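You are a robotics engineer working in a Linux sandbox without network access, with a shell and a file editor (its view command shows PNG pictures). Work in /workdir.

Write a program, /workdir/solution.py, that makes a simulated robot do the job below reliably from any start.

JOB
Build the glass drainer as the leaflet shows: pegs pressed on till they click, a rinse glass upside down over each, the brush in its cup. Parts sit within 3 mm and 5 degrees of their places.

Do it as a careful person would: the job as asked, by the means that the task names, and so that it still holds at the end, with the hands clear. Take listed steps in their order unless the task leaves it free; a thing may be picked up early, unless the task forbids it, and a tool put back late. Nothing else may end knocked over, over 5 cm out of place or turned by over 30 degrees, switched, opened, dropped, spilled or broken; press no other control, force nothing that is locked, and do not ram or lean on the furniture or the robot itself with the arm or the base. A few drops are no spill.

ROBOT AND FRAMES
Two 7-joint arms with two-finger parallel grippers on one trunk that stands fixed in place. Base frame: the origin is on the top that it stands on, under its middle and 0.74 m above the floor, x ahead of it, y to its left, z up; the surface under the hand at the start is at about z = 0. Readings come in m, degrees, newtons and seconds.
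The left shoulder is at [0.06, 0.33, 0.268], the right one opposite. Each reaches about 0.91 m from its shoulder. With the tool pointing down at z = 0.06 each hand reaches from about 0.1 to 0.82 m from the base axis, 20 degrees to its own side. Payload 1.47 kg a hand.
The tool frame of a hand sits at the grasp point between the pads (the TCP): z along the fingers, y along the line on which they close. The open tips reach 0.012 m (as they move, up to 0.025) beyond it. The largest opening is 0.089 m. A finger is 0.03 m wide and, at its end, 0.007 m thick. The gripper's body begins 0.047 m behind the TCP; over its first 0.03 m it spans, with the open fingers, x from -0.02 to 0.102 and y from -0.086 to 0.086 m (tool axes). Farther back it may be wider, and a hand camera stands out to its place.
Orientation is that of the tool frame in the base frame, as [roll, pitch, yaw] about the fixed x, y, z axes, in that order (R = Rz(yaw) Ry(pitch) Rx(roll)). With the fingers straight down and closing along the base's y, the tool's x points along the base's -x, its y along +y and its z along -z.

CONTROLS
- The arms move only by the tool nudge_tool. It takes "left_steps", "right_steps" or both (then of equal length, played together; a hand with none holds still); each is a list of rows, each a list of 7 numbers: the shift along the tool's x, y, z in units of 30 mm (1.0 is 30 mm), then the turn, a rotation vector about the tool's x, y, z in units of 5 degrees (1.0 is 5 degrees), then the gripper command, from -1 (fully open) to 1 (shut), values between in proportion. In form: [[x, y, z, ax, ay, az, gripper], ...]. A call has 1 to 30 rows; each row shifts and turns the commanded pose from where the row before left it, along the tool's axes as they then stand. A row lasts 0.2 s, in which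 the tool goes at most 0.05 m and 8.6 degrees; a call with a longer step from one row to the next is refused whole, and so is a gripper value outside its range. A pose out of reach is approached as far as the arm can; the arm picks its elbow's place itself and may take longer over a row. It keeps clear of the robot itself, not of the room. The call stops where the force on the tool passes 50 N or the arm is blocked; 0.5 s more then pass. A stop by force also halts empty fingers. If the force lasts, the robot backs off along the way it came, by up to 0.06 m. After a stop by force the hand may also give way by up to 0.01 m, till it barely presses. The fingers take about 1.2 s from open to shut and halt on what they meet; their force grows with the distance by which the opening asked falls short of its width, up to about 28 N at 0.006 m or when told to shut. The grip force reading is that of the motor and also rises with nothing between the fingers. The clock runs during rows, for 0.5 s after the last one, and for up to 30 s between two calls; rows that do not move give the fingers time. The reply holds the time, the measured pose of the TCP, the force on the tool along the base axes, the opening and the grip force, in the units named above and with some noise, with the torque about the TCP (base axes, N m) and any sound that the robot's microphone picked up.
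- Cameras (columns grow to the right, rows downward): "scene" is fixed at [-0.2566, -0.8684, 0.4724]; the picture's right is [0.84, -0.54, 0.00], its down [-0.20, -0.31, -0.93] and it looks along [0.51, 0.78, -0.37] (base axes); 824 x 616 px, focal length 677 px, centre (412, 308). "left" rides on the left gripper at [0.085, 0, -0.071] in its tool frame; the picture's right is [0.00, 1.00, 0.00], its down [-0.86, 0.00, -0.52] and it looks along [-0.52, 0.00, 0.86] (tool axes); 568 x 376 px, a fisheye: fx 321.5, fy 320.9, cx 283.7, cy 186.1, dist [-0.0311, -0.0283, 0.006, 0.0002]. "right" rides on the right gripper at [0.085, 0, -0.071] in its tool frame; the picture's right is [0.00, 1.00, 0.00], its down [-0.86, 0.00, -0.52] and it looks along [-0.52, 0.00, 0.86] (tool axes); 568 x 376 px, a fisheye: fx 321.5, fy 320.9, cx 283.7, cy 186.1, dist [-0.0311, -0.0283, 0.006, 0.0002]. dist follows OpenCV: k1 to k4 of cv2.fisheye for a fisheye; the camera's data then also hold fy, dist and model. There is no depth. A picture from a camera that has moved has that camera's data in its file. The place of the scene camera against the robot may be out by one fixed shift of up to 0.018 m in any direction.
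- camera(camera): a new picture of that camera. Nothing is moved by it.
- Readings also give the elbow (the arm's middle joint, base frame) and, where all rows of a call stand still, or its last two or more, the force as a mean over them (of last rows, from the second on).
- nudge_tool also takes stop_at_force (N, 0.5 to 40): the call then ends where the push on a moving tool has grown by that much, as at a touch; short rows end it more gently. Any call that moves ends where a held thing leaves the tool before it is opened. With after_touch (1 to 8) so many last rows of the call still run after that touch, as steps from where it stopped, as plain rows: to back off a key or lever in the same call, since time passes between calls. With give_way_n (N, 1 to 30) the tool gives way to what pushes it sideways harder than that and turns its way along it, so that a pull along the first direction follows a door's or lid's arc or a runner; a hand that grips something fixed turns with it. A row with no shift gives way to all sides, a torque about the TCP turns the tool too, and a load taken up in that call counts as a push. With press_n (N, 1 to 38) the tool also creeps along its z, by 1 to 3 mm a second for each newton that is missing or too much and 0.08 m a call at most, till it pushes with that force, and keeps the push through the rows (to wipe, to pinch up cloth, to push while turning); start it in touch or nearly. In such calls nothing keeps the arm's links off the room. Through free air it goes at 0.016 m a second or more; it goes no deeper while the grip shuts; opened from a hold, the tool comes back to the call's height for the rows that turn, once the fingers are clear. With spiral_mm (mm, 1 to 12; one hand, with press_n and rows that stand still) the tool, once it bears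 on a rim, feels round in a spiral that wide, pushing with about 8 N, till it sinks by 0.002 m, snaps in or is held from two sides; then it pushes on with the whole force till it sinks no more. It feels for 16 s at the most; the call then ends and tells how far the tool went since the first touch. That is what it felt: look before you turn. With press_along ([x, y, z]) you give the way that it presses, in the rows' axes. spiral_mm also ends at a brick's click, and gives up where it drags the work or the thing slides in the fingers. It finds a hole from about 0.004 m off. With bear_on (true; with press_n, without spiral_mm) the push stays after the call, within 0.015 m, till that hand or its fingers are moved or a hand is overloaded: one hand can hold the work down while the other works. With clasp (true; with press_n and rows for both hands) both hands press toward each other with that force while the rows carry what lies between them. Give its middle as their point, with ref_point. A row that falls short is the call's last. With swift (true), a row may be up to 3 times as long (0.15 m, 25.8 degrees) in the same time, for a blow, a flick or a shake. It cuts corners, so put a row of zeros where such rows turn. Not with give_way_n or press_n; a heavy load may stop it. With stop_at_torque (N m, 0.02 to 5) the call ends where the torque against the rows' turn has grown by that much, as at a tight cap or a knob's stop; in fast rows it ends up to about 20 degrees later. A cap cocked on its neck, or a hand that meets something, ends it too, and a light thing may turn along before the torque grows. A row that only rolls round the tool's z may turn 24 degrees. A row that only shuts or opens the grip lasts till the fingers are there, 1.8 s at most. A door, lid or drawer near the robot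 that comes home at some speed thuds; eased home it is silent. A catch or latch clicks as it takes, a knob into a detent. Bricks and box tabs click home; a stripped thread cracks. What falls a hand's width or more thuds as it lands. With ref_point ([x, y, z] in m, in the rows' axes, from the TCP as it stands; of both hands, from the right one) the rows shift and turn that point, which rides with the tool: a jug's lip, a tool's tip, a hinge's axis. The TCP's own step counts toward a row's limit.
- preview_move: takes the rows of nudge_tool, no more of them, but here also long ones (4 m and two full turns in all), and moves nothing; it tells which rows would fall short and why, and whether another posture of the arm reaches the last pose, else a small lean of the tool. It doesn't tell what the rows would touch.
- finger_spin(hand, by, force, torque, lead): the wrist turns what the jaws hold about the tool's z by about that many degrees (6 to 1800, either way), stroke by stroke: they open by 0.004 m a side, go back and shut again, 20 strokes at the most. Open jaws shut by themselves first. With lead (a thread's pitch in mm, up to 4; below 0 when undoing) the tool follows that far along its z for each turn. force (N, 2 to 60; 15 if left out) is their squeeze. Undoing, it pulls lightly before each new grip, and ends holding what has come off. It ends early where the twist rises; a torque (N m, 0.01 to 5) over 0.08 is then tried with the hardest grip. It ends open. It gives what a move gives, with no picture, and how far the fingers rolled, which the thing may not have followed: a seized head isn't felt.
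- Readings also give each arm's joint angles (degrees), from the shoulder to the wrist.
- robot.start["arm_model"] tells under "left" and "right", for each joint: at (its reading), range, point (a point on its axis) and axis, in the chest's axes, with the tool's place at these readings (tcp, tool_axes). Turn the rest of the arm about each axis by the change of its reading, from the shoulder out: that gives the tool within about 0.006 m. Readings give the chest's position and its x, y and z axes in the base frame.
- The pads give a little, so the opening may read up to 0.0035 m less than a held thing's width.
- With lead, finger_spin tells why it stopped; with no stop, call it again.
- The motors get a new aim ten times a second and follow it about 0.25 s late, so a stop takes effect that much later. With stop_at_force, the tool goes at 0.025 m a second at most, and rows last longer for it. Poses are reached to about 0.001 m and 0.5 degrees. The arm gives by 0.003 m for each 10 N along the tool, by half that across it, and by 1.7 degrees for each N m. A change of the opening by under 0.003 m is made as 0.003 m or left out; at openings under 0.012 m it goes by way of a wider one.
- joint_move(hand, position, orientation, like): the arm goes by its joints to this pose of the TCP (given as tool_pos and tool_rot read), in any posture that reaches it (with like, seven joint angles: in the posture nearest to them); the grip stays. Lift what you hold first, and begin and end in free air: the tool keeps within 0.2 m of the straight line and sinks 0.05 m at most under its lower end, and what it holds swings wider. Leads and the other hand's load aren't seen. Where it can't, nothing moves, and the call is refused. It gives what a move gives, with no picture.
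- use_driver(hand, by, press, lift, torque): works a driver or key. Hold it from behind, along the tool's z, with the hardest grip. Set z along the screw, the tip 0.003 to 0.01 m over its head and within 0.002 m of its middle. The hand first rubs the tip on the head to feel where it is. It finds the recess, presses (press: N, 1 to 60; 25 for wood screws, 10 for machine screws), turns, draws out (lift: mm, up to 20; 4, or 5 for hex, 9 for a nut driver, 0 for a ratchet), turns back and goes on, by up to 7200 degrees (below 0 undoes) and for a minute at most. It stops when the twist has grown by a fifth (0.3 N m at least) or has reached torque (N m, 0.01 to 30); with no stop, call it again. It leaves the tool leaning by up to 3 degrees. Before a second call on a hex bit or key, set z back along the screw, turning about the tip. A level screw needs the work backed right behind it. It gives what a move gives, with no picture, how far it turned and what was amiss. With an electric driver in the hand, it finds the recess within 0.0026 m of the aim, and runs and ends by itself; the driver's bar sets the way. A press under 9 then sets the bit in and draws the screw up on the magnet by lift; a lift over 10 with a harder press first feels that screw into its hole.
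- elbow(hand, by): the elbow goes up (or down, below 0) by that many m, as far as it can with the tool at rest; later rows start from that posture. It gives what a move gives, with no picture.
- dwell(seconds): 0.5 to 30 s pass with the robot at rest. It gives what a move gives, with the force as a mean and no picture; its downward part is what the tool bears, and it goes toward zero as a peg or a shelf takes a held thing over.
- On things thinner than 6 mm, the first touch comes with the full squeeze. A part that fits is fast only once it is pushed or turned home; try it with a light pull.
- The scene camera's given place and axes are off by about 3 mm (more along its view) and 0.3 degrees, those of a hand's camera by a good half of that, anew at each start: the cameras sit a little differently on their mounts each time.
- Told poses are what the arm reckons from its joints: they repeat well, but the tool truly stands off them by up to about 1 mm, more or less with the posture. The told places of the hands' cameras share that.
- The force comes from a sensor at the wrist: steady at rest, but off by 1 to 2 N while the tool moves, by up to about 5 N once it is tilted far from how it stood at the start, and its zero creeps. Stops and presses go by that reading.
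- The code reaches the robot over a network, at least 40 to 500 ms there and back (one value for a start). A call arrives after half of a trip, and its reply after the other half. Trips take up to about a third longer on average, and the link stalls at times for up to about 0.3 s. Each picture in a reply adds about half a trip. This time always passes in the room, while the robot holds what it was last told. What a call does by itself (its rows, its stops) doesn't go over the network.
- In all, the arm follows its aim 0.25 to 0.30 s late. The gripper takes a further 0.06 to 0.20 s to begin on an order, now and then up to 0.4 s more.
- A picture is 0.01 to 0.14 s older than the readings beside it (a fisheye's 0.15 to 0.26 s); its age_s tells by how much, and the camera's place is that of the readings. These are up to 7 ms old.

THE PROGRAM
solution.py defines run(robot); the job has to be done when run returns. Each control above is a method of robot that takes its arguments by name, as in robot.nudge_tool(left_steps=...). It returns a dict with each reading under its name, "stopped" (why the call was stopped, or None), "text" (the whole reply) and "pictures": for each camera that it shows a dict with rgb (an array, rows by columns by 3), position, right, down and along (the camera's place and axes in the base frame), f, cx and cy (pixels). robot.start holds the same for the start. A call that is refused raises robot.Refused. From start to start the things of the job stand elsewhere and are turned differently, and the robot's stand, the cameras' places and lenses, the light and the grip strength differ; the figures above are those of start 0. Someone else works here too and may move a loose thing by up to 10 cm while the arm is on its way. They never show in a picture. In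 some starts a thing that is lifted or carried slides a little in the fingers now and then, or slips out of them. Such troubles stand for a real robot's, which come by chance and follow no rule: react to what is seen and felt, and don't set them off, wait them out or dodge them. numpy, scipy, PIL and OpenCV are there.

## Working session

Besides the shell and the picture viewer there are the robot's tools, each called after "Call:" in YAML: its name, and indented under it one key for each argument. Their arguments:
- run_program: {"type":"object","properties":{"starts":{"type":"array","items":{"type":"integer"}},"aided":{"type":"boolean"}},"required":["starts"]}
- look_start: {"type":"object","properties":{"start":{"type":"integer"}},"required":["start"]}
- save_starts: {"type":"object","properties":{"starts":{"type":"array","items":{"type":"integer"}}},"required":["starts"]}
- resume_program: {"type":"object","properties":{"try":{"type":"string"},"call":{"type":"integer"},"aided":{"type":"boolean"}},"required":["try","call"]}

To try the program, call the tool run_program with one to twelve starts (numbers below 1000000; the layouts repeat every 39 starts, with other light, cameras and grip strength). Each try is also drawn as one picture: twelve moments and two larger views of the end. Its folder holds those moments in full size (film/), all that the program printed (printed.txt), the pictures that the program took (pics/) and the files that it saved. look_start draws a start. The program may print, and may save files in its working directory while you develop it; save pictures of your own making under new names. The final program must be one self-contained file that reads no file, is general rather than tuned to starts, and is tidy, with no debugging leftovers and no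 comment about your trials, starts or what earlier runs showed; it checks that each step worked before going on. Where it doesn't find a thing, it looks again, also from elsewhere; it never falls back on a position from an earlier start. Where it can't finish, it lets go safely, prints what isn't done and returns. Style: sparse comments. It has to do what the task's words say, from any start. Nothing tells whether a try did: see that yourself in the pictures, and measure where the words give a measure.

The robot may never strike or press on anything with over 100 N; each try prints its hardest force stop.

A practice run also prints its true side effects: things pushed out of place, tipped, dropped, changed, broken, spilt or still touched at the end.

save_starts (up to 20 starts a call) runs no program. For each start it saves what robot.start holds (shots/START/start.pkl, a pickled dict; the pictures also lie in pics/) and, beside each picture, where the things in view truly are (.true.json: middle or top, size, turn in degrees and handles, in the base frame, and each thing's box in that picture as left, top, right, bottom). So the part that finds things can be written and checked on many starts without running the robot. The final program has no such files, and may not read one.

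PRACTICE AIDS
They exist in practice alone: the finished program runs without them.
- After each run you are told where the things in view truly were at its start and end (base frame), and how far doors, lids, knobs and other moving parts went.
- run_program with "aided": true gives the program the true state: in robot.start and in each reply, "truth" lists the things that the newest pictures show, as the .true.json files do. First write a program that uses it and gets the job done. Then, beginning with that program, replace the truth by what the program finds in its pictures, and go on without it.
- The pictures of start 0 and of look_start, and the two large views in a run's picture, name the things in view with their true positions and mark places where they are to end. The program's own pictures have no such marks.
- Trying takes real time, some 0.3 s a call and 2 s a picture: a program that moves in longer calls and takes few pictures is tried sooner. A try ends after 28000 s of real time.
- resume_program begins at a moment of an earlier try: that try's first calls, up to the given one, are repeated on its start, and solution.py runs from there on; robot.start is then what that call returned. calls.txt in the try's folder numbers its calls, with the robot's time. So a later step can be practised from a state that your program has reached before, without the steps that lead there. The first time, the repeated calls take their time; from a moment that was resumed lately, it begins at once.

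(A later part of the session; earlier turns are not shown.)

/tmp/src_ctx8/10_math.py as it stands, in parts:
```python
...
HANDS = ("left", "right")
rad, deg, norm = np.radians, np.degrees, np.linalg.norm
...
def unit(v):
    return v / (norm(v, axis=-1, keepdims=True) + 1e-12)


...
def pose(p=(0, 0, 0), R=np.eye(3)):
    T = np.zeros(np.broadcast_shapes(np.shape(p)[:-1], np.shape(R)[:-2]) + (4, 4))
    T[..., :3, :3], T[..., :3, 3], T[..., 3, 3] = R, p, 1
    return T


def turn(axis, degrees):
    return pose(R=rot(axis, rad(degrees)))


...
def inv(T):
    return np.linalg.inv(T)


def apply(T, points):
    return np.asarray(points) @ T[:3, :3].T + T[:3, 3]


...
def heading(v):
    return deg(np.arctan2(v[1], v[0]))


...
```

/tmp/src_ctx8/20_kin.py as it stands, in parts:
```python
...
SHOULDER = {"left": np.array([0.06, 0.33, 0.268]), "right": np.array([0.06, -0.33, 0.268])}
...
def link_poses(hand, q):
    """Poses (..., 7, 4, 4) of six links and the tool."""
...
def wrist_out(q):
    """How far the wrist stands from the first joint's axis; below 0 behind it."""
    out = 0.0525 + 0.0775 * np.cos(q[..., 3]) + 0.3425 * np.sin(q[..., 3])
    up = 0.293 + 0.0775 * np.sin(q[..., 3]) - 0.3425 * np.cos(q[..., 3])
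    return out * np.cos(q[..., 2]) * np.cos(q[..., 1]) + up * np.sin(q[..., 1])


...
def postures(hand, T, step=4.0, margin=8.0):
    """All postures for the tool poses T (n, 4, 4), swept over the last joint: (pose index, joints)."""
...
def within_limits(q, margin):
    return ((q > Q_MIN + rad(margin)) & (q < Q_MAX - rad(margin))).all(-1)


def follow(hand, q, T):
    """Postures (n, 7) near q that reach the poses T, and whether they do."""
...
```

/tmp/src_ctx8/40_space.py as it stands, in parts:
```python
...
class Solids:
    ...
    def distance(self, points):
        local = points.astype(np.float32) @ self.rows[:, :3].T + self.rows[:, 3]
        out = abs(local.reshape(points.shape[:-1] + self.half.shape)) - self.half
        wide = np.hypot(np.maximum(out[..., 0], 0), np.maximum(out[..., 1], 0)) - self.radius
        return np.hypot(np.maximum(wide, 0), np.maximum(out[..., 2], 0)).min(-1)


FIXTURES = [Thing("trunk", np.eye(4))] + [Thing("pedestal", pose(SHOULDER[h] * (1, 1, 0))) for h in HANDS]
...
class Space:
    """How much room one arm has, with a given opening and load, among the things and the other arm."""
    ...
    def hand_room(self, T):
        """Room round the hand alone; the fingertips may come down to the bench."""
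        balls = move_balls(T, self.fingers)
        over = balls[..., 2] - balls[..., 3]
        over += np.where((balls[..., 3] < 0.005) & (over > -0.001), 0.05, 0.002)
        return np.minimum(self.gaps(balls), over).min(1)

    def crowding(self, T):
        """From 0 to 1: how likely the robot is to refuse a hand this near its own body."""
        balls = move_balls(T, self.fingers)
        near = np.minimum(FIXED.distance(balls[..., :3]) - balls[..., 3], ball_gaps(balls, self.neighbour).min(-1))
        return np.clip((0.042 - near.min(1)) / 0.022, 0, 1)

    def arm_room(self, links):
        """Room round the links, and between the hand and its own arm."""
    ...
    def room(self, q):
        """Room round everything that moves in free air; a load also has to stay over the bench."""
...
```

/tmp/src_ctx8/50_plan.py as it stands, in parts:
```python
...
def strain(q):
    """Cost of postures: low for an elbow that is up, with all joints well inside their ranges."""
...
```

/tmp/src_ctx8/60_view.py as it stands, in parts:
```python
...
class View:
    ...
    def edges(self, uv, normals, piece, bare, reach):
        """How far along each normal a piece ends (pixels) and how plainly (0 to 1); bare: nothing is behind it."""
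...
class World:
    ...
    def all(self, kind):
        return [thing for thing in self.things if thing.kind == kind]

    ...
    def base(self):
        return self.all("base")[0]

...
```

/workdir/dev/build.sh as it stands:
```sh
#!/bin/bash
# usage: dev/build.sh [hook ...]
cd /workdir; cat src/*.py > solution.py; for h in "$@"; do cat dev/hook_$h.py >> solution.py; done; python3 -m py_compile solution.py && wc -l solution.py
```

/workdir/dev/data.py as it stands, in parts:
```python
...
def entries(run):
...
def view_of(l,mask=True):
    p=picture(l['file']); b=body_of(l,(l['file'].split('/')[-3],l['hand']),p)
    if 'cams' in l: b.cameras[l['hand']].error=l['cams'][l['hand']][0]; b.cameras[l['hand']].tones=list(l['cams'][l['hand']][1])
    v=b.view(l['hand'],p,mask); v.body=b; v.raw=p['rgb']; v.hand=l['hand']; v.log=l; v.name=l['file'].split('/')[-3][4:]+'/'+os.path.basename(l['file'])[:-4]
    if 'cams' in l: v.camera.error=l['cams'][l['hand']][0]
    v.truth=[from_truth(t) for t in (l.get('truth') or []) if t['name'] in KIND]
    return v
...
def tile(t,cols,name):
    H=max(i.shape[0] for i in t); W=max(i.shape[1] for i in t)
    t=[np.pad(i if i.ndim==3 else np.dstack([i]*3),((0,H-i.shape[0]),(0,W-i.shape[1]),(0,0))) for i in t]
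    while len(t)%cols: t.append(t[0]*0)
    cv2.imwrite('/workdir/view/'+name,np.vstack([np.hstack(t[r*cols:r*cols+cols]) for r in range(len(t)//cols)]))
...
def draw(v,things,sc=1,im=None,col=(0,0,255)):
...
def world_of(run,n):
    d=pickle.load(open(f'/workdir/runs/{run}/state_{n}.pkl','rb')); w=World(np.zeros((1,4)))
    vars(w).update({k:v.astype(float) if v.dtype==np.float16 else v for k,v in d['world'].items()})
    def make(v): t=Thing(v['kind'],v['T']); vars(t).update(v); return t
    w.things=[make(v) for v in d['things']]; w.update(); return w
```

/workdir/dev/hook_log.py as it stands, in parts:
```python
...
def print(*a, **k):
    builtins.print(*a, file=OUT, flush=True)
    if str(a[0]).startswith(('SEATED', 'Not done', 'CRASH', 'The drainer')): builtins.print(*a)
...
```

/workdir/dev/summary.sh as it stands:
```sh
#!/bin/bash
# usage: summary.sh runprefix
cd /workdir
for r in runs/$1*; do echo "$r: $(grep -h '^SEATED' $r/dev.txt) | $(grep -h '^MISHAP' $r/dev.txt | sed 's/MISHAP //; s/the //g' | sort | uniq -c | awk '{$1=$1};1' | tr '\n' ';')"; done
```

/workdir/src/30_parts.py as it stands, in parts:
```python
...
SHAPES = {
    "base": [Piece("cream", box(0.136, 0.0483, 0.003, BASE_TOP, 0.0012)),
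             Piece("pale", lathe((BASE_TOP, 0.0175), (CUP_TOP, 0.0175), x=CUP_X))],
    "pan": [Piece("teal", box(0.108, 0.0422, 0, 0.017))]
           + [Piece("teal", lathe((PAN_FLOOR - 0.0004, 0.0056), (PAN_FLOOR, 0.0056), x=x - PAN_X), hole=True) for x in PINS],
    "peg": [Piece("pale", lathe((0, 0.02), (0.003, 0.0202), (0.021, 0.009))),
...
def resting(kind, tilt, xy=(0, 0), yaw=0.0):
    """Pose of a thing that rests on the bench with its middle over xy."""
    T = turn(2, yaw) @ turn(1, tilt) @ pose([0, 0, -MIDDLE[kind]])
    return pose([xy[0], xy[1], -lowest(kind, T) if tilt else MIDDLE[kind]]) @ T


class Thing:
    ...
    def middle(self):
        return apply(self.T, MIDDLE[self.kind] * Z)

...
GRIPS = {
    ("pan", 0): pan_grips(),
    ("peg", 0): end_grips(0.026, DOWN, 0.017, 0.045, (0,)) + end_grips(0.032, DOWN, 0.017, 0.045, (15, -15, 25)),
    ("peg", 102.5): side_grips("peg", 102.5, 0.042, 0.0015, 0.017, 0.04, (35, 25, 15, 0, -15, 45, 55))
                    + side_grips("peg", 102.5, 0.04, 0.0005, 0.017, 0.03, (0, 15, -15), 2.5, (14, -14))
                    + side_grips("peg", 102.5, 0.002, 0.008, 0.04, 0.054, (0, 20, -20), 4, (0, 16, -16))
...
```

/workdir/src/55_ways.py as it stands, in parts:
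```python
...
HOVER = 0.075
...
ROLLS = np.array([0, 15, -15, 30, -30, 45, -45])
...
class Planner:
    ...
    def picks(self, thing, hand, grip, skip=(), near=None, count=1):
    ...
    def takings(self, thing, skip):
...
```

```bash
cd /workdir && sed -n 2,30p runs/028_start19/dev.txt | cut -c1-250; sed -n 2,10p runs/028_start35/dev.txt | cut -c1-250; sed -n 1,4p runs/028_start36/dev.txt | cut -c1-400; sed -n 2,30p runs/028_start37/dev.txt | cut -c1-250
```

```text
== #69 t119 advance ('pan', 0)
  way left pan [0.416 0.466 0.009] tilt 0  cost 2.2
  #75 confirm pan ev 0.75 moved 0.4 0.0deg err[0.0, 0.9, -0.5] 0.2deg
  #78 confirm pan ev 0.71 moved 0.5 0.1deg err[0.5, 0.7, -0.5] 0.3deg
  #80 t142 clasp pan 0.084 [0.416 0.466 0.016]
#81 t143 nudge l take<build  p[0.4168, 0.465, 0.0911] F[-0.2, -0.1, 0.3] w0.0675 stopped in row 4 (left hand): the held thing left the tool
MISHAP the pan slipped from the left hand
== #87 t150 advance ('pan', 0)
#97 searched study [('pan', [0.418, 0.465, 0.007], np.False_, 'err[-0.3, -1.1, -1.6] 0.2deg')]
  way left pan [0.418 0.465 0.007] tilt 0  cost 2.2
  #101 confirm pan ev 0.79 moved 0.7 0.0deg err[-1.1, -1.1, -1.6] 0.3deg
  #104 confirm pan ev 0.79 moved 0.3 0.0deg err[-1.3, -0.9, -1.6] 0.3deg
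  #106 t185 clasp pan 0.084 [0.417 0.465 0.015]
TEST DROP pan [-0.018 -0.086  0.121] lean 0
MISHAP the pan slipped from the left hand
  #128 inspect match 0.89 err[-0.3, 0.4, -15.0] 0.1deg
== #128 t216 advance ('pan', 0)
#138 searched study [('pan', [0.303, 0.097, 0.02], np.True_, 'err[0.1, -0.6, -0.8] -0.5deg')]
  way right pan [0.303 0.097 0.02 ] tilt 14  cost 1.7
  #145 confirm pan ev 0.48 moved 0.6 0.3deg err[-0.2, -0.3, -0.3] -0.5deg
  #148 confirm pan ev 0.50 moved 0.3 0.1deg err[-0.4, -0.4, -0.1] -0.6deg
  #150 t260 clasp pan 0.084 [0.303 0.097 0.028]
#151 t262 nudge r take<build  p[0.3156, 0.0809, 0.1008] F[-0.2, 0.4, -0.2] w0.064 stopped in row 4 (right hand): the held thing left the tool
MISHAP the pan slipped from the right hand
== #157 t269 advance ('pan', 0)
#166 searched study [('pan', [0.307, 0.093, 0.021], np.True_, 'err[-0.0, -0.2, 0.8] -0.0deg')]
  way right pan [0.307 0.093 0.021] tilt 13  cost 1.7
  #171 confirm pan ev 0.49 moved 0.4 0.3deg err[-0.1, -0.2, 0.4] -0.2deg
  #174 confirm pan ev 0.51 moved 0.2 0.1deg err[-0.2, -0.3, 0.3] -0.2deg
== #53 t102 advance ('pan', 0)
  way left pan [0.579 0.409 0.009] tilt 0  cost 0.1
  #58 confirm pan ev 0.80 moved 1.0 0.0deg err[0.2, 0.8, -0.5] -0.0deg
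  #61 confirm pan ev 0.79 moved 0.2 0.0deg err[0.1, 1.1, -0.5] -0.0deg
  #63 t125 clasp pan 0.084 [0.579 0.41  0.016]
#68 t134 joint l swing_to<travel  p[0.4164, 0.1903, 0.1875] F[-0.4, 0.0, 0.1] w0.0528 heard: thud stopped (left hand): the held thing left the tool
MISHAP the pan slipped from the left hand
== #72 t139 advance ('pan', 0)
#81 searched study [('base', [0.395, 0.17, 0.009], np.False_, 'err[-0.6, 0.2, -15.0] 0.1deg'), ('pan', [0.411, 0.187, 0.031], np.True_, 'err[-0.6, 0.5, -0.3] -0.3deg')]
#12 REFUSED it found no way there; nothing moved {'hand': 'right', 'position': [-0.009, -0.208, 0.636], 'orientation': [74.367, 83.384, -48.882], 'like': [132.429, -28.645, -46.103, 109.612, 74.675, 146.864, 101.048]} [[-49.8, -37.4, 25.5, 124.2, 15.3, 90.4, 151.2], [98.1, -17.3, -17.4, 94.3, 38.0, 127.1, 103.3]]
MISHAP the right arm did not get where it was sent
surveyed 13 pa[0.264,0.464] ba[0.396,0.24] gl[0.435,0.132] gl[0.377,0.014] pe[0.644,0.361] pe[0.662,0.452] pe[0.531,0.473] le[0.652,0.037] gl[0.148,0.232] br[0.147,0.024] missing [] ['err[0.8, 0.4, -15.0] 0.0deg']
== #54 t95 advance ('pan', 0)
== #57 t94 advance ('pan', 0)
  way left pan [0.467 0.492 0.009] tilt 0  cost 0.1
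  #61 confirm pan ev 0.79 moved 0.4 0.0deg err[0.3, -1.0, -0.5] -0.1deg
  #64 confirm pan ev 0.78 moved 0.1 0.0deg err[0.3, -1.0, -0.5] -0.1deg
  #66 t112 clasp pan 0.084 [0.466 0.492 0.016]
TEST DROP pan [-0.005  0.024  0.16 ] lean 0
MISHAP the pan slipped from the left hand
  #86 inspect match 0.91 err[-0.0, -0.4, -15.0] 0.0deg
== #86 t143 advance ('pan', 0)
#96 searched study [('base', [0.396, 0.24, 0.009], np.False_, 'err[-0.2, 0.3, -15.0] 0.0deg'), ('pan', [0.382, 0.264, 0.043], np.True_, 'err[0.5, -0.7, -0.5] -0.3deg')]
  way right pan [0.382 0.264 0.043] tilt 21  cost 1.3
  #103 confirm pan ev 0.29 moved 0.0 0.0deg err[0.5, -0.7, -0.5] -0.3deg
  #106 confirm pan ev 0.25 moved 0.0 0.0deg err[0.5, -0.7, -0.5] -0.3deg
  #108 t188 clasp pan 0.084 [0.38  0.266 0.051]
TEST DROP pan [-0.002  0.064  0.124] lean 0
MISHAP the pan slipped from the right hand
  #124 inspect match 0.95 err[-0.1, 0.8, -15.0] -0.0deg
#159 searched 9 ba[0.397,0.24] pe[0.573,0.567] pe[0.612,0.293] le[0.597,0.053] gl[0.316,-0.068] br[0.084,0.153] gl[0.228,0.329] pe[0.295,0.271] pa[0.455,0.198] gl[0.405,0.108] missing []
== #159 t279 advance ('pan', 0)
#170 searched study [('pan', [0.455, 0.198, 0.06], np.True_, 'err[0.5, 0.2, 0.0] -0.3deg')]
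#180 searched study [('glass', [0.405, 0.108, 0.036], np.False_, 'err[0.9, -0.7, 0.0] tilt 0/0')]
  way left pan [0.455 0.198 0.06 ] tilt 16  cost 0.6
  #187 confirm pan ev 0.36 moved 0.2 0.3deg err[0.7, -0.3, -0.2] -0.4deg
  #190 confirm pan ev 0.36 moved 0.3 0.2deg err[0.7, -0.6, -0.2] -0.4deg
  #192 t341 clasp pan 0.084 [0.456 0.2   0.067]
  #198 hold pan moved [-0.4, 0.3, 0.5] 0.3deg err[0.2, -1.2, -0.3] -0.0deg was err[0.3, -0.7, 0.2] 0.0deg
  #198 base moved [0.0, 0.0, 0.0] 0.0deg match -1 err[-1.2, 1.6, -15.0] -0.2deg
#201 t353 nudge l lower<insert {'stop_at_force': 4} p[0.4132, 0.2561, 0.0595] F[-0.3, -0.6, -0.4] w0.084 stopped in row 3 (left hand): touch
  lowered 21.0
```

```bash
cd /workdir && for r in runs/0{19,22,24,27,28}_*; do awk -v r=$(basename $r) '/clasp/{split($2,a,"t"); tc=a[2]; kind=$4} /held thing left/{split($2,b,"t"); print r, kind, b[2]-tc, $5}' $r/dev.txt; done | column -c 200
```

```text
bash: column: command not found
```

```bash
cd /workdir && for r in runs/0{19,22,24,27,28}_*; do awk -v r=$(basename $r) '/ clasp /{split($2,a,"t"); tc=a[2]; kind=$4} /held thing left/{split($2,b,"t"); printf "%s %s %d %s | ", r, kind, b[2]-tc, substr($5,1,5)}' $r/dev.txt; done; echo; grep -h " clasp " runs/0{19,22,24,27,28}_*/dev.txt | awk '{print $4}' | sort | uniq -c
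```

```text
019_start4 peg 2 take< | 019_start4 peg 14 swing | 019_start4 peg 2 take< | 019_start5 glass 2 swing | 019_start5 glass 4 swing | 019_start6 peg 10 swing | 019_start6 peg 14 swing | 022_start12 glass 4 swing | 022_start13 peg 5 swing | 022_start13 peg 9 swing | 022_start13 glass 2 take< | 022_start5 pan 7 swing | 022_start5 glass 8 swing | 022_start6 peg 4 swing | 022_start6 peg 4 swing | 024_start24 peg 3 swing | 024_start27 peg 2 take< | 024_start30 pan 1 take< | 024_start31 peg 4 swing | 024_start31 peg 2 take< | 024_start32 peg 7 swing | 024_start32 peg 2 take< | 024_start33 glass 2 take< | 024_start33 glass 6 swing | 024_start5 pan 7 swing | 027_start19 pan 137 finge | 027_start2 glass 2 take< | 027_start38 peg 2 swing | 027_start38 peg 3 swing | 027_start38 glass 1 take< | 028_start19 pan 1 take< | 028_start19 pan 2 take< | 028_start35 pan 9 swing | 
     39 brush
    247 glass
     73 pan
    278 peg
```

```bash
cd /workdir && cp -r src /tmp/src_ctx9 && dev/build.sh log slip
```

```text
2261 solution.py
```

Call:
run_program:
  starts: [1,22,27,29,35,37]
  aided: true

```text
start 1: the program ran to its end; ended at 1512 s after 825 calls; force stops 0; side effects: dr glass1 was dropped, not set down; dr glass2 was dropped, not set down; dr pan was dropped, not set down; picture: runs/029_start1/film.png
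truly, at the start (base frame, m): drip pan middle [0.708, 0.548, 0.009], turned 39.0 degrees; rinse glass middle [0.174, 0.279, 0.036], turned 66.0 degrees; rinse glass middle [0.28, 0.027, 0.036], turned 54.0 degrees; rinse glass middle [0.109, 0.213, 0.036], turned 47.0 degrees; glass brush middle [0.156, -0.034, 0.06], turned 172.0 degrees; drying peg middle [0.381, 0.394, 0.014], turned -30.0 degrees; drying peg middle [0.23, 0.363, 0.014], turned -91.0 degrees; drying peg middle [0.488, 0.428, 0.014], turned 60.0 degrees; glass drainer leaflet middle [0.629, 0.097, 0.133], turned -127.0 degrees; drainer base middle [0.361, 0.205, 0.024], turned -135.0 degrees
truly, at the end (base frame, m): drip pan middle [0.377, 0.222, 0.031], turned 45.0 degrees; rinse glass middle [0.327, 0.171, 0.062], turned 90.0 degrees; rinse glass middle [0.425, 0.27, 0.062], turned -57.0 degrees; rinse glass middle [0.378, 0.221, 0.062], turned 74.0 degrees; glass brush middle [0.282, 0.126, 0.082], turned -162.0 degrees; drying peg middle [0.327, 0.171, 0.054], turned -132.0 degrees; drying peg middle [0.376, 0.221, 0.054], turned 85.0 degrees; drying peg middle [0.426, 0.27, 0.054], turned 114.0 degrees; drainer base middle [0.361, 0.205, 0.024], turned -135.0 degrees; glass drainer leaflet middle [0.629, 0.097, 0.133], turned -127.0 degrees
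The drainer is built.
SEATED 8 calls 824 pictures 128 wall 3608 cpu 458

start 22: the program ran to its end; ended at 1037 s after 582 calls; force stops 0; side effects: dr glass2 was dropped, not set down; dr pan was dropped, not set down; dr glass1 was dropped, not set down; picture: runs/029_start22/film.png
truly, at the start (base frame, m): drip pan middle [0.286, 0.079, 0.009], turned -156.0 degrees; rinse glass middle [0.142, -0.231, 0.036], turned 109.0 degrees; rinse glass middle [0.341, -0.528, 0.036], turned 31.0 degrees; rinse glass middle [0.194, -0.371, 0.036], turned 87.0 degrees; glass brush middle [0.208, -0.441, 0.06], turned 144.0 degrees; drying peg middle [0.444, -0.264, 0.014], turned -60.0 degrees; drying peg middle [0.14, -0.133, 0.014], turned -128.0 degrees; drying peg middle [0.421, -0.063, 0.014], turned 102.0 degrees; drainer base middle [0.31, -0.25, 0.024], turned -90.0 degrees; glass drainer leaflet middle [0.619, -0.338, 0.133], turned -89.0 degrees
truly, at the end (base frame, m): drip pan middle [0.31, -0.228, 0.031], turned -90.0 degrees; rinse glass middle [0.31, -0.227, 0.062], turned 61.0 degrees; rinse glass middle [0.31, -0.298, 0.062], turned 160.0 degrees; rinse glass middle [0.31, -0.158, 0.062], turned 68.0 degrees; glass brush middle [0.31, -0.361, 0.082], turned 125.0 degrees; drying peg middle [0.31, -0.228, 0.054], turned -39.0 degrees; drying peg middle [0.31, -0.158, 0.054], turned 56.0 degrees; drying peg middle [0.31, -0.298, 0.054], turned 84.0 degrees; drainer base middle [0.31, -0.25, 0.024], turned -90.0 degrees; glass drainer leaflet middle [0.619, -0.338, 0.133], turned -89.0 degrees
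The drainer is built.
SEATED 8 calls 581 pictures 92 wall 2509 cpu 327

start 27: the program ran to its end; ended at 1083 s after 519 calls; force stops 0; side effects: none; picture: runs/029_start27/film.png
truly, at the start (base frame, m): drip pan middle [0.057, 0.544, 0.009], turned 101.0 degrees; rinse glass middle [0.494, 0.008, 0.036], turned -89.0 degrees; rinse glass middle [0.215, 0.034, 0.036], turned 6.0 degrees; rinse glass middle [0.391, 0.247, 0.036], turned -113.0 degrees; glass brush middle [0.322, -0.099, 0.06], turned 76.0 degrees; drying peg middle [0.26, 0.511, 0.014], turned -146.0 degrees; drying peg middle [0.347, 0.6, 0.014], turned 73.0 degrees; drying peg middle [0.151, 0.263, 0.014], turned -79.0 degrees; glass drainer leaflet middle [0.548, 0.31, 0.133], turned -89.0 degrees; drainer base middle [0.26, 0.3, 0.024], turned -90.0 degrees
truly, at the end (base frame, m): drip pan middle [0.26, 0.323, 0.031], turned 90.0 degrees; rinse glass middle [0.494, 0.008, 0.036], turned -89.0 degrees; rinse glass middle [0.215, 0.034, 0.036], turned 6.0 degrees; rinse glass middle [0.391, 0.247, 0.036], turned -113.0 degrees; glass brush middle [0.322, -0.099, 0.06], turned 76.0 degrees; drying peg middle [0.26, 0.322, 0.054], turned -88.0 degrees; drying peg middle [0.26, 0.252, 0.054], turned -117.0 degrees; drying peg middle [0.196, 0.382, 0.014], turned -178.0 degrees
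Not done: peg 3, glass 1, glass 2, glass 3, brush 1 (no peg was found that can be brought to the base)
SEATED 3 calls 519 pictures 104 wall 2336 cpu 295

start 29: the program ran to its end; ended at 1756 s after 873 calls; force stops 0; side effects: dr pan was dropped, not set down; dr glass0 was dropped, not set down; picture: runs/029_start29/film.png
truly, at the start (base frame, m): drip pan middle [0.055, -0.143, 0.009], turned -155.0 degrees; rinse glass middle [0.759, -0.306, 0.036], turned 100.0 degrees; rinse glass middle [0.387, -0.461, 0.036], turned -93.0 degrees; rinse glass middle [0.471, -0.537, 0.036], turned 140.0 degrees; glass brush middle [0.539, -0.396, 0.06], turned -61.0 degrees; drying peg middle [0.444, -0.113, 0.014], turned 36.0 degrees; drying peg middle [0.293, -0.337, 0.014], turned -80.0 degrees; drying peg middle [0.282, -0.009, 0.014], turned 63.0 degrees; glass drainer leaflet middle [0.588, -0.005, 0.133], turned -54.0 degrees; drainer base middle [0.396, -0.241, 0.024], turned -45.0 degrees
truly, at the end (base frame, m): drip pan middle [0.38, -0.226, 0.031], turned 135.0 degrees; rinse glass middle [0.331, -0.175, 0.062], turned -59.0 degrees; rinse glass middle [0.38, -0.226, 0.062], turned 85.0 degrees; rinse glass middle [0.431, -0.275, 0.062], turned 161.0 degrees; glass brush middle [0.476, -0.319, 0.082], turned -49.0 degrees; drying peg middle [0.331, -0.175, 0.054], turned -117.0 degrees; drying peg middle [0.38, -0.225, 0.054], turned -59.0 degrees; drying peg middle [0.43, -0.274, 0.054], turned -130.0 degrees
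The drainer is built.
SEATED 8 calls 873 pictures 125 wall 3980 cpu 476

start 35: the program ran to its end; ended at 1604 s after 761 calls; force stops 0; side effects: dr glass1 was dropped, not set down; dr pan was dropped, not set down; dr glass2 was dropped, not set down; picture: runs/029_start35/film.png
truly, at the start (base frame, m): drip pan middle [0.579, 0.409, 0.009], turned 147.0 degrees; rinse glass middle [0.165, 0.208, 0.036], turned 171.0 degrees; rinse glass middle [0.388, -0.018, 0.036], turned -160.0 degrees; rinse glass middle [0.296, 0.228, 0.036], turned 34.0 degrees; glass brush middle [0.091, -0.08, 0.06], turned -17.0 degrees; drying peg middle [0.364, 0.281, 0.014], turned 98.0 degrees; drying peg middle [0.216, 0.364, 0.014], turned 9.0 degrees; drying peg middle [0.504, 0.124, 0.014], turned -141.0 degrees; glass drainer leaflet middle [0.628, -0.032, 0.133], turned -133.0 degrees; drainer base middle [0.396, 0.17, 0.024], turned -135.0 degrees
truly, at the end (base frame, m): drip pan middle [0.411, 0.185, 0.031], turned 45.0 degrees; rinse glass middle [0.362, 0.136, 0.062], turned -154.0 degrees; rinse glass middle [0.412, 0.185, 0.062], turned 9.0 degrees; rinse glass middle [0.461, 0.235, 0.062], turned -35.0 degrees; glass brush middle [0.316, 0.091, 0.082], turned 111.0 degrees; drying peg middle [0.362, 0.136, 0.054], turned -60.0 degrees; drying peg middle [0.411, 0.185, 0.054], turned -123.0 degrees; drying peg middle [0.461, 0.235, 0.054], turned -77.0 degrees; drainer base middle [0.396, 0.17, 0.024], turned -135.0 degrees; glass drainer leaflet middle [0.629, -0.033, 0.133], turned -133.0 degrees
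The drainer is built.
SEATED 8 calls 761 pictures 117 wall 3478 cpu 417

start 37: the program ran to its end; ended at 1601 s after 804 calls; force stops 0; side effects: none; picture: runs/029_start37/film.png
truly, at the start (base frame, m): drip pan middle [0.466, 0.493, 0.009], turned -45.0 degrees; rinse glass middle [0.228, 0.33, 0.036], turned 172.0 degrees; rinse glass middle [0.316, -0.068, 0.036], turned 133.0 degrees; rinse glass middle [0.404, 0.108, 0.036], turned 127.0 degrees; glass brush middle [0.083, 0.153, 0.06], turned -84.0 degrees; drying peg middle [0.345, 0.358, 0.014], turned -86.0 degrees; drying peg middle [0.613, 0.293, 0.014], turned -101.0 degrees; drying peg middle [0.574, 0.569, 0.014], turned -21.0 degrees; glass drainer leaflet middle [0.597, 0.052, 0.133], turned -140.0 degrees; drainer base middle [0.396, 0.24, 0.024], turned -135.0 degrees
truly, at the end (base frame, m): drip pan middle [0.411, 0.255, 0.031], turned -135.0 degrees; rinse glass middle [0.411, 0.256, 0.062], turned 90.0 degrees; rinse glass middle [0.462, 0.305, 0.062], turned 117.0 degrees; rinse glass middle [0.363, 0.207, 0.062], turned 156.0 degrees; glass brush middle [0.317, 0.16, 0.082], turned 60.0 degrees; drying peg middle [0.362, 0.207, 0.054], turned -31.0 degrees; drying peg middle [0.411, 0.256, 0.054], turned 24.0 degrees; drying peg middle [0.461, 0.306, 0.054], turned -47.0 degrees; drainer base middle [0.396, 0.24, 0.024], turned -135.0 degrees; glass drainer leaflet middle [0.599, 0.051, 0.133], turned -139.0 degrees
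The drainer is built.
SEATED 8 calls 803 pictures 121 wall 3742 cpu 481
```

```bash
cd /workdir; dev/summary.sh 029; grep -n -E "TEST DROP|MISHAP|searched|way |advance" runs/029_start27/dev.txt | tail -52 | head -34 | cut -c1-250
```

```text
runs/029_start1: SEATED 8 calls 824 pictures 128 wall 3608 cpu 458 | 4 glass slipped from right hand;1 left arm does not find peg where it was;2 pan slipped from left hand;2 peg slipped from left hand;1 peg slipped from right hand;1 right fingers did not close on glass;
runs/029_start22: SEATED 8 calls 581 pictures 92 wall 2509 cpu 327 | 2 glass slipped from left hand;1 glass slipped from right hand;1 pan slipped from left hand;2 peg slipped from left hand;1 peg slipped from right hand;
runs/029_start27: SEATED 3 calls 519 pictures 104 wall 2336 cpu 295 | 12 no peg was found that can be brought to base;1 pan slipped from left hand;3 peg slipped from left hand;
runs/029_start29: SEATED 8 calls 873 pictures 125 wall 3980 cpu 476 | 1 brush slipped from right hand;1 glass slipped from left hand;2 glass slipped from right hand;2 left arm does not find glass where it was;1 left arm stopped short;2 pan slipped from left hand;1 peg slipped from left hand;2 peg slipped from right hand;1 right arm did not get where it was sent;
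runs/029_start35: SEATED 8 calls 761 pictures 117 wall 3478 cpu 417 | 1 brush slipped from left hand;5 glass slipped from right hand;1 pan slipped from left hand;3 peg slipped from left hand;
runs/029_start37: SEATED 8 calls 803 pictures 121 wall 3742 cpu 481 | 1 brush slipped from right hand;2 glass slipped from left hand;1 glass slipped from right hand;1 pan slipped from left hand;2 peg slipped from left hand;1 peg slipped from right hand;
28:MISHAP the peg slipped from the left hand
29:== #155 t312 advance ('peg', 2)
30:  way right peg [0.363 0.099 0.031] tilt 1  cost 0.9
41:== #188 t378 advance ('peg', 1)
42:  way left peg [0.151 0.263 0.014] tilt 35 stop [ 0.46 -0.14] cost 4.3
47:MISHAP the peg slipped from the left hand
48:== #209 t434 advance ('peg', 1)
49:  way left peg [0.152 0.244 0.014] tilt 35 stop [ 0.46 -0.14] cost 3.1
53:TEST DROP peg [0.156 0.219 0.164] lean 102
55:MISHAP the peg slipped from the left hand
57:#240 searched 1 pe[0.261,0.511] le[0.55,0.31] gl[0.495,0.007] gl[0.391,0.246] br[0.322,-0.099] ba[0.26,0.3] gl[0.215,0.035] pe[0.196,0.381] missing []
58:== #240 t503 advance ('peg', 1)
59:#252 searched study [('peg', [0.196, 0.382, 0.014], np.False_, 'err[-0.1, 0.2, 0.3] tilt 102/103')]
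60:  way left peg [0.261 0.512 0.014] tilt 15 stop [ 0.46 -0.14] cost 5.9
67:== #293 t610 advance ('peg', 1)
68:  way right peg [ 0.457 -0.146  0.028] tilt 0  cost 0.9
79:== #330 t678 advance ('peg', 0)
80:MISHAP no peg was found that can be brought to the base
81:== #334 t687 advance ('peg', 0)
82:#344 searched study [('peg', [0.196, 0.382, 0.014], np.False_, 'err[0.5, -0.2, -0.4] tilt 103/103')]
83:MISHAP no peg was found that can be brought to the base
84:== #347 t712 advance ('peg', 0)
85:#362 searched study [('peg', [0.197, 0.382, 0.014], np.False_, 'err[0.8, -0.4, 0.3] tilt 102/103')]
86:MISHAP no peg was found that can be brought to the base
88:#393 searched 4 le[0.55,0.31] gl[0.495,0.007] gl[0.391,0.247] br[0.322,-0.099] ba[0.26,0.299] gl[0.215,0.035] pe[0.197,0.381] missing []
89:== #393 t805 advance ('peg', 0)
90:#404 searched study [('peg', [0.196, 0.382, 0.013], np.False_, 'err[0.4, -0.3, -0.6] tilt 102/103')]
91:MISHAP no peg was found that can be brought to the base
92:== #407 t836 advance ('peg', 0)
93:#418 searched study [('peg', [0.197, 0.382, 0.014], np.False_, 'err[0.8, -0.2, 0.3] tilt 102/103')]
94:MISHAP no peg was found that can be brought to the base
95:== #422 t869 advance ('peg', 0)
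96:#432 searched study [('peg', [0.196, 0.382, 0.014], np.False_, 'err[0.5, -0.0, -0.4] tilt 103/103')]
97:MISHAP no peg was found that can be brought to the base
```

```bash
cd /workdir/dev && cat > t40.py <<'E'
from fake import *
run='029_start27'
w=world_of(run,347); 
L=entries(run); vs=[view_of(l) for l in L if 334<l['n']<=344]
print([(t.kind,t.middle.round(3),t.seat) for t in w.things])
P=Planner(w); peg=[t for t in w.all('peg') if t.seat is None][0]
print(peg.T.round(3), apply(inv(w.base.T),peg.middle).round(3), (inv(w.base.T)@peg.T)[:3,2].round(2))
for g in GRIPS['peg',102.5]:
    T=peg.T@turn(2,heading(-peg.T[2])+ROLLS)@g.T
    sp=Space(w,'left',g.opening,skip=[peg])
    print('w %.3f cost %.1f'%(g.width,g.cost),(sp.hand_room(T)*1000).round(1),[round(r.cost,1) for h in HANDS for r in P.picks(peg,h,g)])
tk=P.takings(peg,()); print(len(tk))
tile([draw(v,[peg]) for v in vs],3,'fl.png')
E
python3 t40.py
```

```text
[('leaflet', array([0.55, 0.31, 0.13]), None), ('glass', array([0.495, 0.007, 0.036]), None), ('glass', array([0.391, 0.246, 0.036]), None), ('brush', array([ 0.322, -0.099,  0.06 ]), None), ('base', array([0.261, 0.3  , 0.009]), None), ('glass', array([0.215, 0.035, 0.036]), None), ('pan', array([0.261, 0.322, 0.03 ]), 0), ('peg', array([0.261, 0.252, 0.053]), 2), ('peg', array([0.261, 0.322, 0.053]), 1), ('peg', array([0.196, 0.382, 0.014]), None)]
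[[-0.046 -0.977  0.206  0.191]
 [-0.212  0.211  0.954  0.355]
 [-0.976  0.    -0.216  0.02 ]
 [ 0.     0.     0.     1.   ]] [-0.082 -0.064  0.014] [-0.95  0.2  -0.22]
w 0.017 cost 0.6 [ -4.5  -6.2  -4.8  -8.4  -5.7 -20.4 -10.3] []
w 0.017 cost 0.6 [ -4.5  -6.2  -4.8  -8.4  -5.7 -20.4 -10.3] []
w 0.017 cost 0.4 [ -4.5  -5.   -5.7 -13.1  -5.8 -16.  -10.4] []
w 0.017 cost 0.4 [ -4.5  -5.   -5.7 -13.1  -5.8 -16.  -13.2] []
w 0.017 cost 0.2 [ -4.5  -7.5  -6.6 -14.4  -6.  -16.  -10.6] []
w 0.017 cost 0.2 [ -4.5  -7.5  -6.6 -14.4  -6.  -16.  -18.5] []
w 0.017 cost 0.0 [ -4.9  -4.5  -7.   -7.   -6.6 -16.  -13.2] []
w 0.017 cost 0.0 [ -4.9  -4.5  -7.   -7.   -6.6 -16.  -11.1] []
w 0.017 cost 0.2 [ -6.4  -4.5  -4.6 -13.  -28.  -25.2 -41. ] []
w 0.017 cost 0.2 [ -6.4  -4.5  -4.6 -13.  -28.  -25.2 -41. ] []
w 0.017 cost 0.8 [ -4.5  -7.   -4.5 -12.8  -5.9 -27.8 -10.4] []
w 0.017 cost 0.8 [ -4.5  -7.   -4.5 -12.8  -5.9 -27.8 -10.4] []
w 0.017 cost 0.9 [-21.  -21.7 -21.7 -23.5 -23.5 -26.4 -26.4] []
w 0.017 cost 0.9 [-11.  -13.   -4.5 -16.   -6.9 -20.8 -10.6] []
w 0.017 cost 2.5 [ -5.2  -6.3  -7.  -14.   -4.5 -19.5  -4.5] []
w 0.017 cost 2.5 [ -5.2  -6.3  -7.  -14.   -4.5 -19.   -4.5] []
w 0.017 cost 2.5 [ -4.5  -6.   -4.5  -6.3 -16.7  -7.  -23. ] []
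w 0.017 cost 2.5 [ -4.5  -6.   -4.5  -6.3 -12.5  -7.  -20.2] []
w 0.017 cost 2.8 [ -4.5 -10.9  -6.  -14.4  -4.5 -22.5  -4.5] []
w 0.017 cost 2.8 [ -4.5 -10.9  -6.  -14.4  -4.5 -22.5  -4.5] []
w 0.017 cost 2.8 [ -4.5  -5.3  -4.5  -4.5  -4.2 -10.8  -7.4] []
w 0.017 cost 2.8 [ -4.5  -5.3  -4.5  -4.5 -23.  -10.8 -23. ] []
w 0.017 cost 2.8 [ -6.4 -10.1  -5.2 -22.9  -5.2 -25.8 -30.4] []
w 0.017 cost 2.8 [ -6.4 -10.1  -5.2 -22.9  -5.2 -25.8 -30.4] []
w 0.017 cost 2.8 [ -4.8  -5.4 -29.6  -7.  -41.  -11.2 -41. ] []
w 0.017 cost 2.8 [ -4.8  -5.4 -29.6  -7.  -41.  -11.2 -41. ] []
w 0.040 cost 4.0 [ -5.8  -5.8  -5.  -22.2 -30.2 -28.9 -41. ] []
w 0.040 cost 4.0 [ -5.8  -5.8  -5.  -22.2 -30.2 -28.9 -41. ] []
w 0.040 cost 4.0 [ -4.5 -22.7  -4.5 -23.9  -4.5 -30.  -30.8] []
w 0.040 cost 4.0 [ -4.5 -22.7  -4.5 -23.9  -4.5 -30.  -30.8] []
w 0.040 cost 4.0 [ -8.   -4.5 -32.8  -7.6 -41.  -22.6 -41. ] []
w 0.040 cost 4.0 [ -8.   -4.5 -32.8  -7.6 -41.  -22.6 -41. ] []
w 0.040 cost 4.3 [ -4.5  -4.5  -4.5  -7.   -4.2 -16.  -15.9] []
w 0.040 cost 4.3 [ -4.5  -4.5  -4.5  -7.   -5.  -16.  -23. ] []
w 0.040 cost 4.3 [ -4.5  -4.5  -4.5 -11.8  -4.5 -18.8  -2.4] []
w 0.040 cost 4.3 [ -4.5  -4.5  -4.5 -11.8  -4.5 -18.8  -4.6] []
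w 0.040 cost 4.3 [ -4.4  -4.5  -2.2  -4.5 -19.7  -4.5 -23. ] []
w 0.040 cost 4.3 [ -4.4  -4.5 -15.   -4.5 -23.   -4.5 -23. ] []
w 0.040 cost 4.3 [ -6.1 -12.7 -18.8 -17.8 -41.  -18.3 -41. ] []
w 0.040 cost 4.3 [ -6.1 -12.7 -18.8 -17.8 -41.  -18.3 -41. ] []
w 0.040 cost 4.3 [-13.  -23.1  -5.9 -18.9 -15.2 -22.6 -41. ] []
w 0.040 cost 4.3 [-13.  -23.1  -5.9 -18.9 -15.2 -22.6 -41. ] []
w 0.040 cost 4.3 [-27.2  -4.5 -41.  -10.9 -41.  -16.5 -41. ] []
w 0.040 cost 4.3 [-27.2  -4.5 -41.  -10.9 -41.  -16.5 -41. ] []
w 0.040 cost 4.5 [ -4.5  -4.6  -6.5 -23.9 -32.3 -27.2 -41. ] []
w 0.040 cost 4.5 [ -4.5  -4.6  -6.5 -23.9 -32.3 -27.2 -41. ] []
w 0.040 cost 5.5 [ -4.5 -11.6 -11.2 -28.4 -38.7 -30.  -41. ] []
w 0.040 cost 5.5 [ -4.5 -11.6 -11.2 -28.4 -38.7 -30.  -41. ] []
w 0.040 cost 5.5 [ -4.5  -4.5  -4.5 -16.  -25.4 -19.1 -39.3] []
w 0.040 cost 5.5 [ -4.5  -4.5  -4.5 -16.  -25.4 -19.1 -39.3] []
w 0.056 cost 6.0 [ -4.5  -6.6  -4.5  -8.8  -4.4 -16.   -5.5] []
w 0.056 cost 6.0 [ -4.5  -6.6  -4.5  -8.8  -4.4 -16.   -5.5] []
w 0.056 cost 6.0 [  3.5   0.1   0.1  -5.8  -5.2  -9.1 -10. ] []
w 0.056 cost 6.0 [  3.5   0.1   0.1  -5.8  -5.2  -9.1 -10. ] []
w 0.056 cost 6.0 [ -4.5  -6.6  -6.2 -14.9  -4.5 -14.2  -4.4] []
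w 0.056 cost 6.0 [ -4.5  -6.6  -6.2 -14.9  -4.5 -14.2  -4.4] []
0
```

View /workdir/view/fl.png

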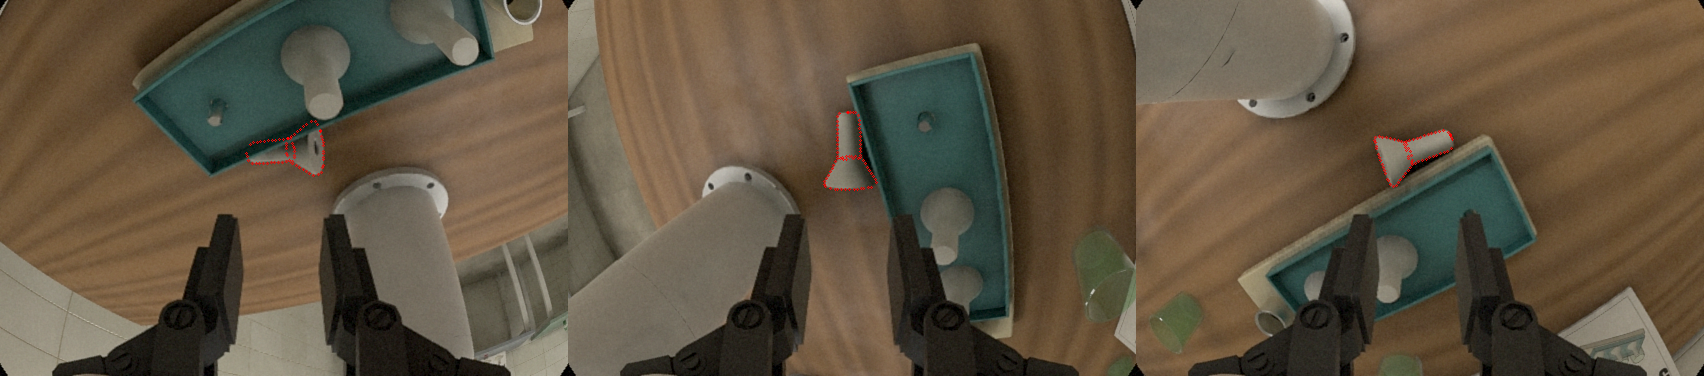

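```bash
cd /workdir/dev && cat > t41.py <<'E'
from fake import *
run='029_start27'
w=world_of(run,347); 
P=Planner(w); peg=[t for t in w.all('peg') if t.seat is None][0]
for g in GRIPS['peg',102.5][-4:-2]:
    T=peg.T@turn(2,heading(-peg.T[2])+ROLLS[:1])@g.T
    back=Z-T[:,:3,2]; back=HOVER*unit(back - T[:, :3, 1] * T[:, 2:3, 1])
    print(T[0].round(2))
    for h in HANDS:
        sp=Space(w,h,g.opening,skip=[peg])
        print(h,'span',norm(T[0,:3,3]-.247*T[0,:3,2]-SHOULDER[h]).round(3),'room',[sp.hand_room(pose(back*s)@T).round(4) for s in (0,.25,.5,.75,1)],'crowd',sp.crowding(T))
        n,q=postures(h,T)
        if len(q):
            c=strain(q); i=np.argsort(c)[:4]; print(c[i].round(1),sp.arm_room(link_poses(h,q[i])).round(3),deg(q[i[0]]).round())
E
python3 t41.py
```

```text
[[-0.98  0.21 -0.05  0.19]
 [ 0.21  0.95 -0.21  0.39]
 [ 0.   -0.22 -0.98  0.03]
 [ 0.    0.    0.    1.  ]]
left span 0.176 room [array([0.0035]), array([0.0045]), array([0.0096]), array([0.0225]), array([0.0396])] crowd [0.50354709]
[2.8 2.8 3.5 4.9] [0.054 0.054 0.054 0.054] [ 11.   4.  35.  21. 162. -30.  74.]
right span 0.782 room [array([0.0035]), array([0.0045]), array([0.0096]), array([0.0225]), array([0.0359])] crowd [0.50354709]
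[[ 0.98 -0.21 -0.05  0.19]
 [-0.21 -0.95 -0.21  0.39]
 [ 0.    0.22 -0.98  0.03]
 [ 0.    0.    0.    1.  ]]
left span 0.176 room [array([0.0035]), array([0.0045]), array([0.0096]), array([0.0225]), array([0.0396])] crowd [0.]
[2.8 2.8 3.5 4.9] [0.055 0.055 0.055 0.055] [  11.    4.   35.   21.  162.  -30. -106.]
right span 0.782 room [array([0.0035]), array([0.0045]), array([0.0096]), array([0.0225]), array([0.0396])] crowd [0.]
```

```bash
cd /workdir/dev && cat wall.py; cat >> t41.py <<'E'
h='left'; sp=Space(w,h,g.opening,skip=[peg]); n,q=postures(h,T); c=strain(q); i=np.argsort(c)[:6]; at=q[i]
print(deg(at).round(), wrist_out(at).round(3))
for s in (.25,.5,.75,1):
    after,ok=follow(h,at,np.repeat(pose(back*s)@T,len(at),0)); print(s,ok,within_limits(after,6),deg(abs(after-at).max(1)).round(),sp.room(after).round(3),deg(after[0]).round()); at=after
E
python3 t41.py | tail -12
```

```text
from data import *
w=world_of('023_start24',149)
B=w.base.T
rng=np.random.default_rng(1)
def seated(kinds):
    th=[w.base]
    for k,i in kinds:
        t=Thing(k,B@SEATS[k][i]); t.seat=i; th.append(t)
    return th
def surface(kind):
    out=[]
    for p in SHAPES[kind]:
        a,b=p.edges; out.append(np.concatenate([a+(b-a)*s for s in np.linspace(0,1,5)]))
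    return np.concatenate(out)
P3=[('pan',0),('peg',2),('peg',1),('peg',0)]
for kind,rest,done in (('peg',102.5,P3[:2]),('peg',102.5,P3[:3]),('peg',0,P3[:3]),('glass',86,P3+[('glass',2)]),('glass',86,P3+[('glass',2),('glass',1)]),('glass',0,P3+[('glass',2),('glass',1)]),('brush',88,P3+[('glass',i) for i in range(3)])):
    w.things=seated(done); S=Solids(w.things); pts=surface(kind); res=[]; best=[]
    for _ in range(70):
        x,yaw,g=rng.uniform(-.13,.13),rng.uniform(0,360),rng.uniform(0.0002,.004)
        for y in np.arange(-.13,0,.0005):
            T=B@resting(kind,rest,(x,y),yaw)
            if S.distance(apply(T,pts)).min()<g: break
        t=Thing(kind,T); rooms=[]
        for gr in GRIPS[kind,rest]:
            T=t.T@(turn(2,heading(-t.T[2])+ROLLS) if rest%180 else symmetries(kind))@gr.T
            back=HOVER*unit(Z-T[:,:3,2])
            sp=Space(w,'right',gr.opening); sp.neighbour=sp.neighbour+100; sp.solids=S; w.beyond=lambda p:np.ones(p.shape[:-1])
            rooms.append(np.min([sp.hand_room(pose(back*s)@T) for s in (0,.1,.25,.5)],0).max())
        res.append(max(rooms)); best.append((round(GRIPS[kind,rest][int(np.argmax(rooms))].width,3)))
    res=np.array(res)
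    print(kind,rest,len(done),[(th_,float(round((res>th_).mean(),2))) for th_ in (.005,.003,.0015,0)], {k:best.count(k) for k in set(best)},flush=True)
[2.8 2.8 3.5 4.9] [0.055 0.055 0.055 0.055] [  11.    4.   35.   21.  162.  -30. -106.]
right span 0.782 room [array([0.0035]), array([0.0045]), array([0.0096]), array([0.0225]), array([0.0396])] crowd [0.]
[[  11.    4.   35.   21.  162.  -30. -106.]
 [  39.    3.    6.   21.  165.  -29. -110.]
 [  -8.    5.   54.   21.  159.  -30. -102.]
 [ -18.    6.   66.   20.  156.  -31.  -98.]
 [ -25.    8.   73.   20.  153.  -31.  -94.]
 [ -29.   10.   78.   19.  150.  -32.  -90.]] [0.203 0.247 0.144 0.1   0.069 0.047]
0.25 [ True  True  True  True  True  True] [ True  True  True False False  True] [ 8.  4. 12. 18. 26. 27.] [ 0.004  0.004  0.004  0.004 -0.01  -0.055] [   9.   -1.   35.   22.  168.  -33. -114.]
0.5 [ True  True  True  True  True  True] [False False False False False  True] [ 6.  4. 11. 17. 16. 12.] [ 0.01   0.01   0.01   0.01   0.01  -0.078] [   8.   -5.   34.   23.  172.  -37. -119.]
0.75 [ True  True  True  True  True  True] [False False False False False  True] [4. 4. 7. 7. 7. 6.] [ 0.023  0.023  0.023  0.023  0.023 -0.088] [   8.   -8.   33.   24.  175.  -41. -124.]
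1 [ True  True  True  True  True  True] [False False False False False  True] [4. 4. 4. 4. 5. 5.] [ 0.04   0.04   0.04   0.04   0.039 -0.095] [   9.  -12.   32.   26.  178.  -45. -127.]
```

```bash
cd /workdir/dev && cat > cover.py <<'E'
from data import *
import re,sys,time,data
def surface(kind):
    return np.concatenate([np.concatenate([p.edges[0]+(p.edges[1]-p.edges[0])*s for s in np.linspace(0,1,4)]) for p in SHAPES[kind]])
def states(what):
    for r in sorted(glob.glob('/workdir/runs/02[249]_*')):
        for line in open(r+'/dev.txt'):
            if line.startswith('==') and what in line:
                n=int(line.split()[1][1:]); yield os.path.basename(r),n; break
def cases(kind,rest,what,per):
    rng=np.random.default_rng(1); pts=surface(kind); seen=set()
    for run,n in states(what):
        if run[4:] in seen: continue
        seen.add(run[4:]); w=world_of(run,n)
        w.things=[t for t in w.things if t.kind!=kind or t.seat is not None]
        S=Solids(w.assembly); A=Solids(FIXTURES+[t for t in w.things if t not in w.assembly]); B=w.base.T; k=0
        while k<per:
            x,yaw,g,side=rng.uniform(-.13,.13),rng.uniform(0,360),rng.uniform(0.0002,.004),rng.choice([-1,1])
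            for y in np.arange(-.11,0,.001):
                T=B@resting(kind,rest,(x,y*side),yaw)
                if S.distance(apply(T,pts)).min()<g: break
            if A.distance(apply(T,pts)).min()<.001: continue
            k+=1; yield run,w,Thing(kind,T)
if __name__=='__main__':
    extra=eval(sys.argv[1]) if len(sys.argv)>1 else []
    res=[]
    for run,w,t in cases('peg',102.5,"('peg', 0)",8):
        P=Planner(w); ok=lambda gs:any(P.picks(t,h,g) for g in gs for h in HANDS)
        a=ok(GRIPS['peg',102.5]); res.append((a,*[a or ok(e) for e in extra]))
        if not a: print(run,apply(inv(w.base.T),t.middle).round(3),(inv(w.base.T)@t.T)[:2,2].round(2),min(norm(t.middle[:2]-SHOULDER[h][:2]) for h in HANDS).round(2),res[-1],flush=True)
    print(len(res),np.mean(res,0))
E
time python3 cover.py "[long_grips(0.056, 0.002, (0, 0.011, -0.011), 0.066, 7), long_grips(0.056, 0.002, (0.014, -0.014), 0.066, 7)]"
```

```text
022_start12 [-0.057 -0.069  0.014] [-0.97  0.09] 0.33 (False, False, False)
022_start14 [-0.032  0.084  0.014] [-0.4   0.89] 0.44 (False, True, True)
022_start15 [-0.035 -0.065  0.014] [-0.93  0.31] 0.32 (False, False, False)
022_start22 [ 0.077 -0.085  0.014] [-0.46 -0.86] 0.17 (False, True, True)
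022_start7 [ 0.088 -0.065  0.014] [0.92 0.34] 0.2 (False, False, False)
024_start23 [-0.019 -0.075  0.014] [0.7  0.68] 0.31 (False, False, False)
024_start23 [-0.006 -0.073  0.014] [-0.74  0.64] 0.31 (False, False, False)
024_start24 [ 0.059 -0.082  0.014] [ 0.66 -0.72] 0.17 (False, False, False)
024_start28 [ 0.01  -0.084  0.014] [ 0.74 -0.63] 0.29 (False, False, False)
024_start32 [ 0.001 -0.062  0.014] [0.95 0.23] 0.3 (False, True, True)
024_start34 [0.08  0.083 0.014] [0.09 0.97] 0.44 (False, False, False)
024_start34 [ 0.113 -0.077  0.014] [0.51 0.83] 0.27 (False, False, False)
024_start34 [0.072 0.081 0.014] [0.04 0.98] 0.44 (False, False, False)
029_start35 [ 0.083 -0.079  0.014] [0.34 0.92] 0.27 (False, False, False)
216 [0.93518519 0.94907407 0.94907407]
real	0m54.686s
user	0m53.419s
sys	0m1.237s
```

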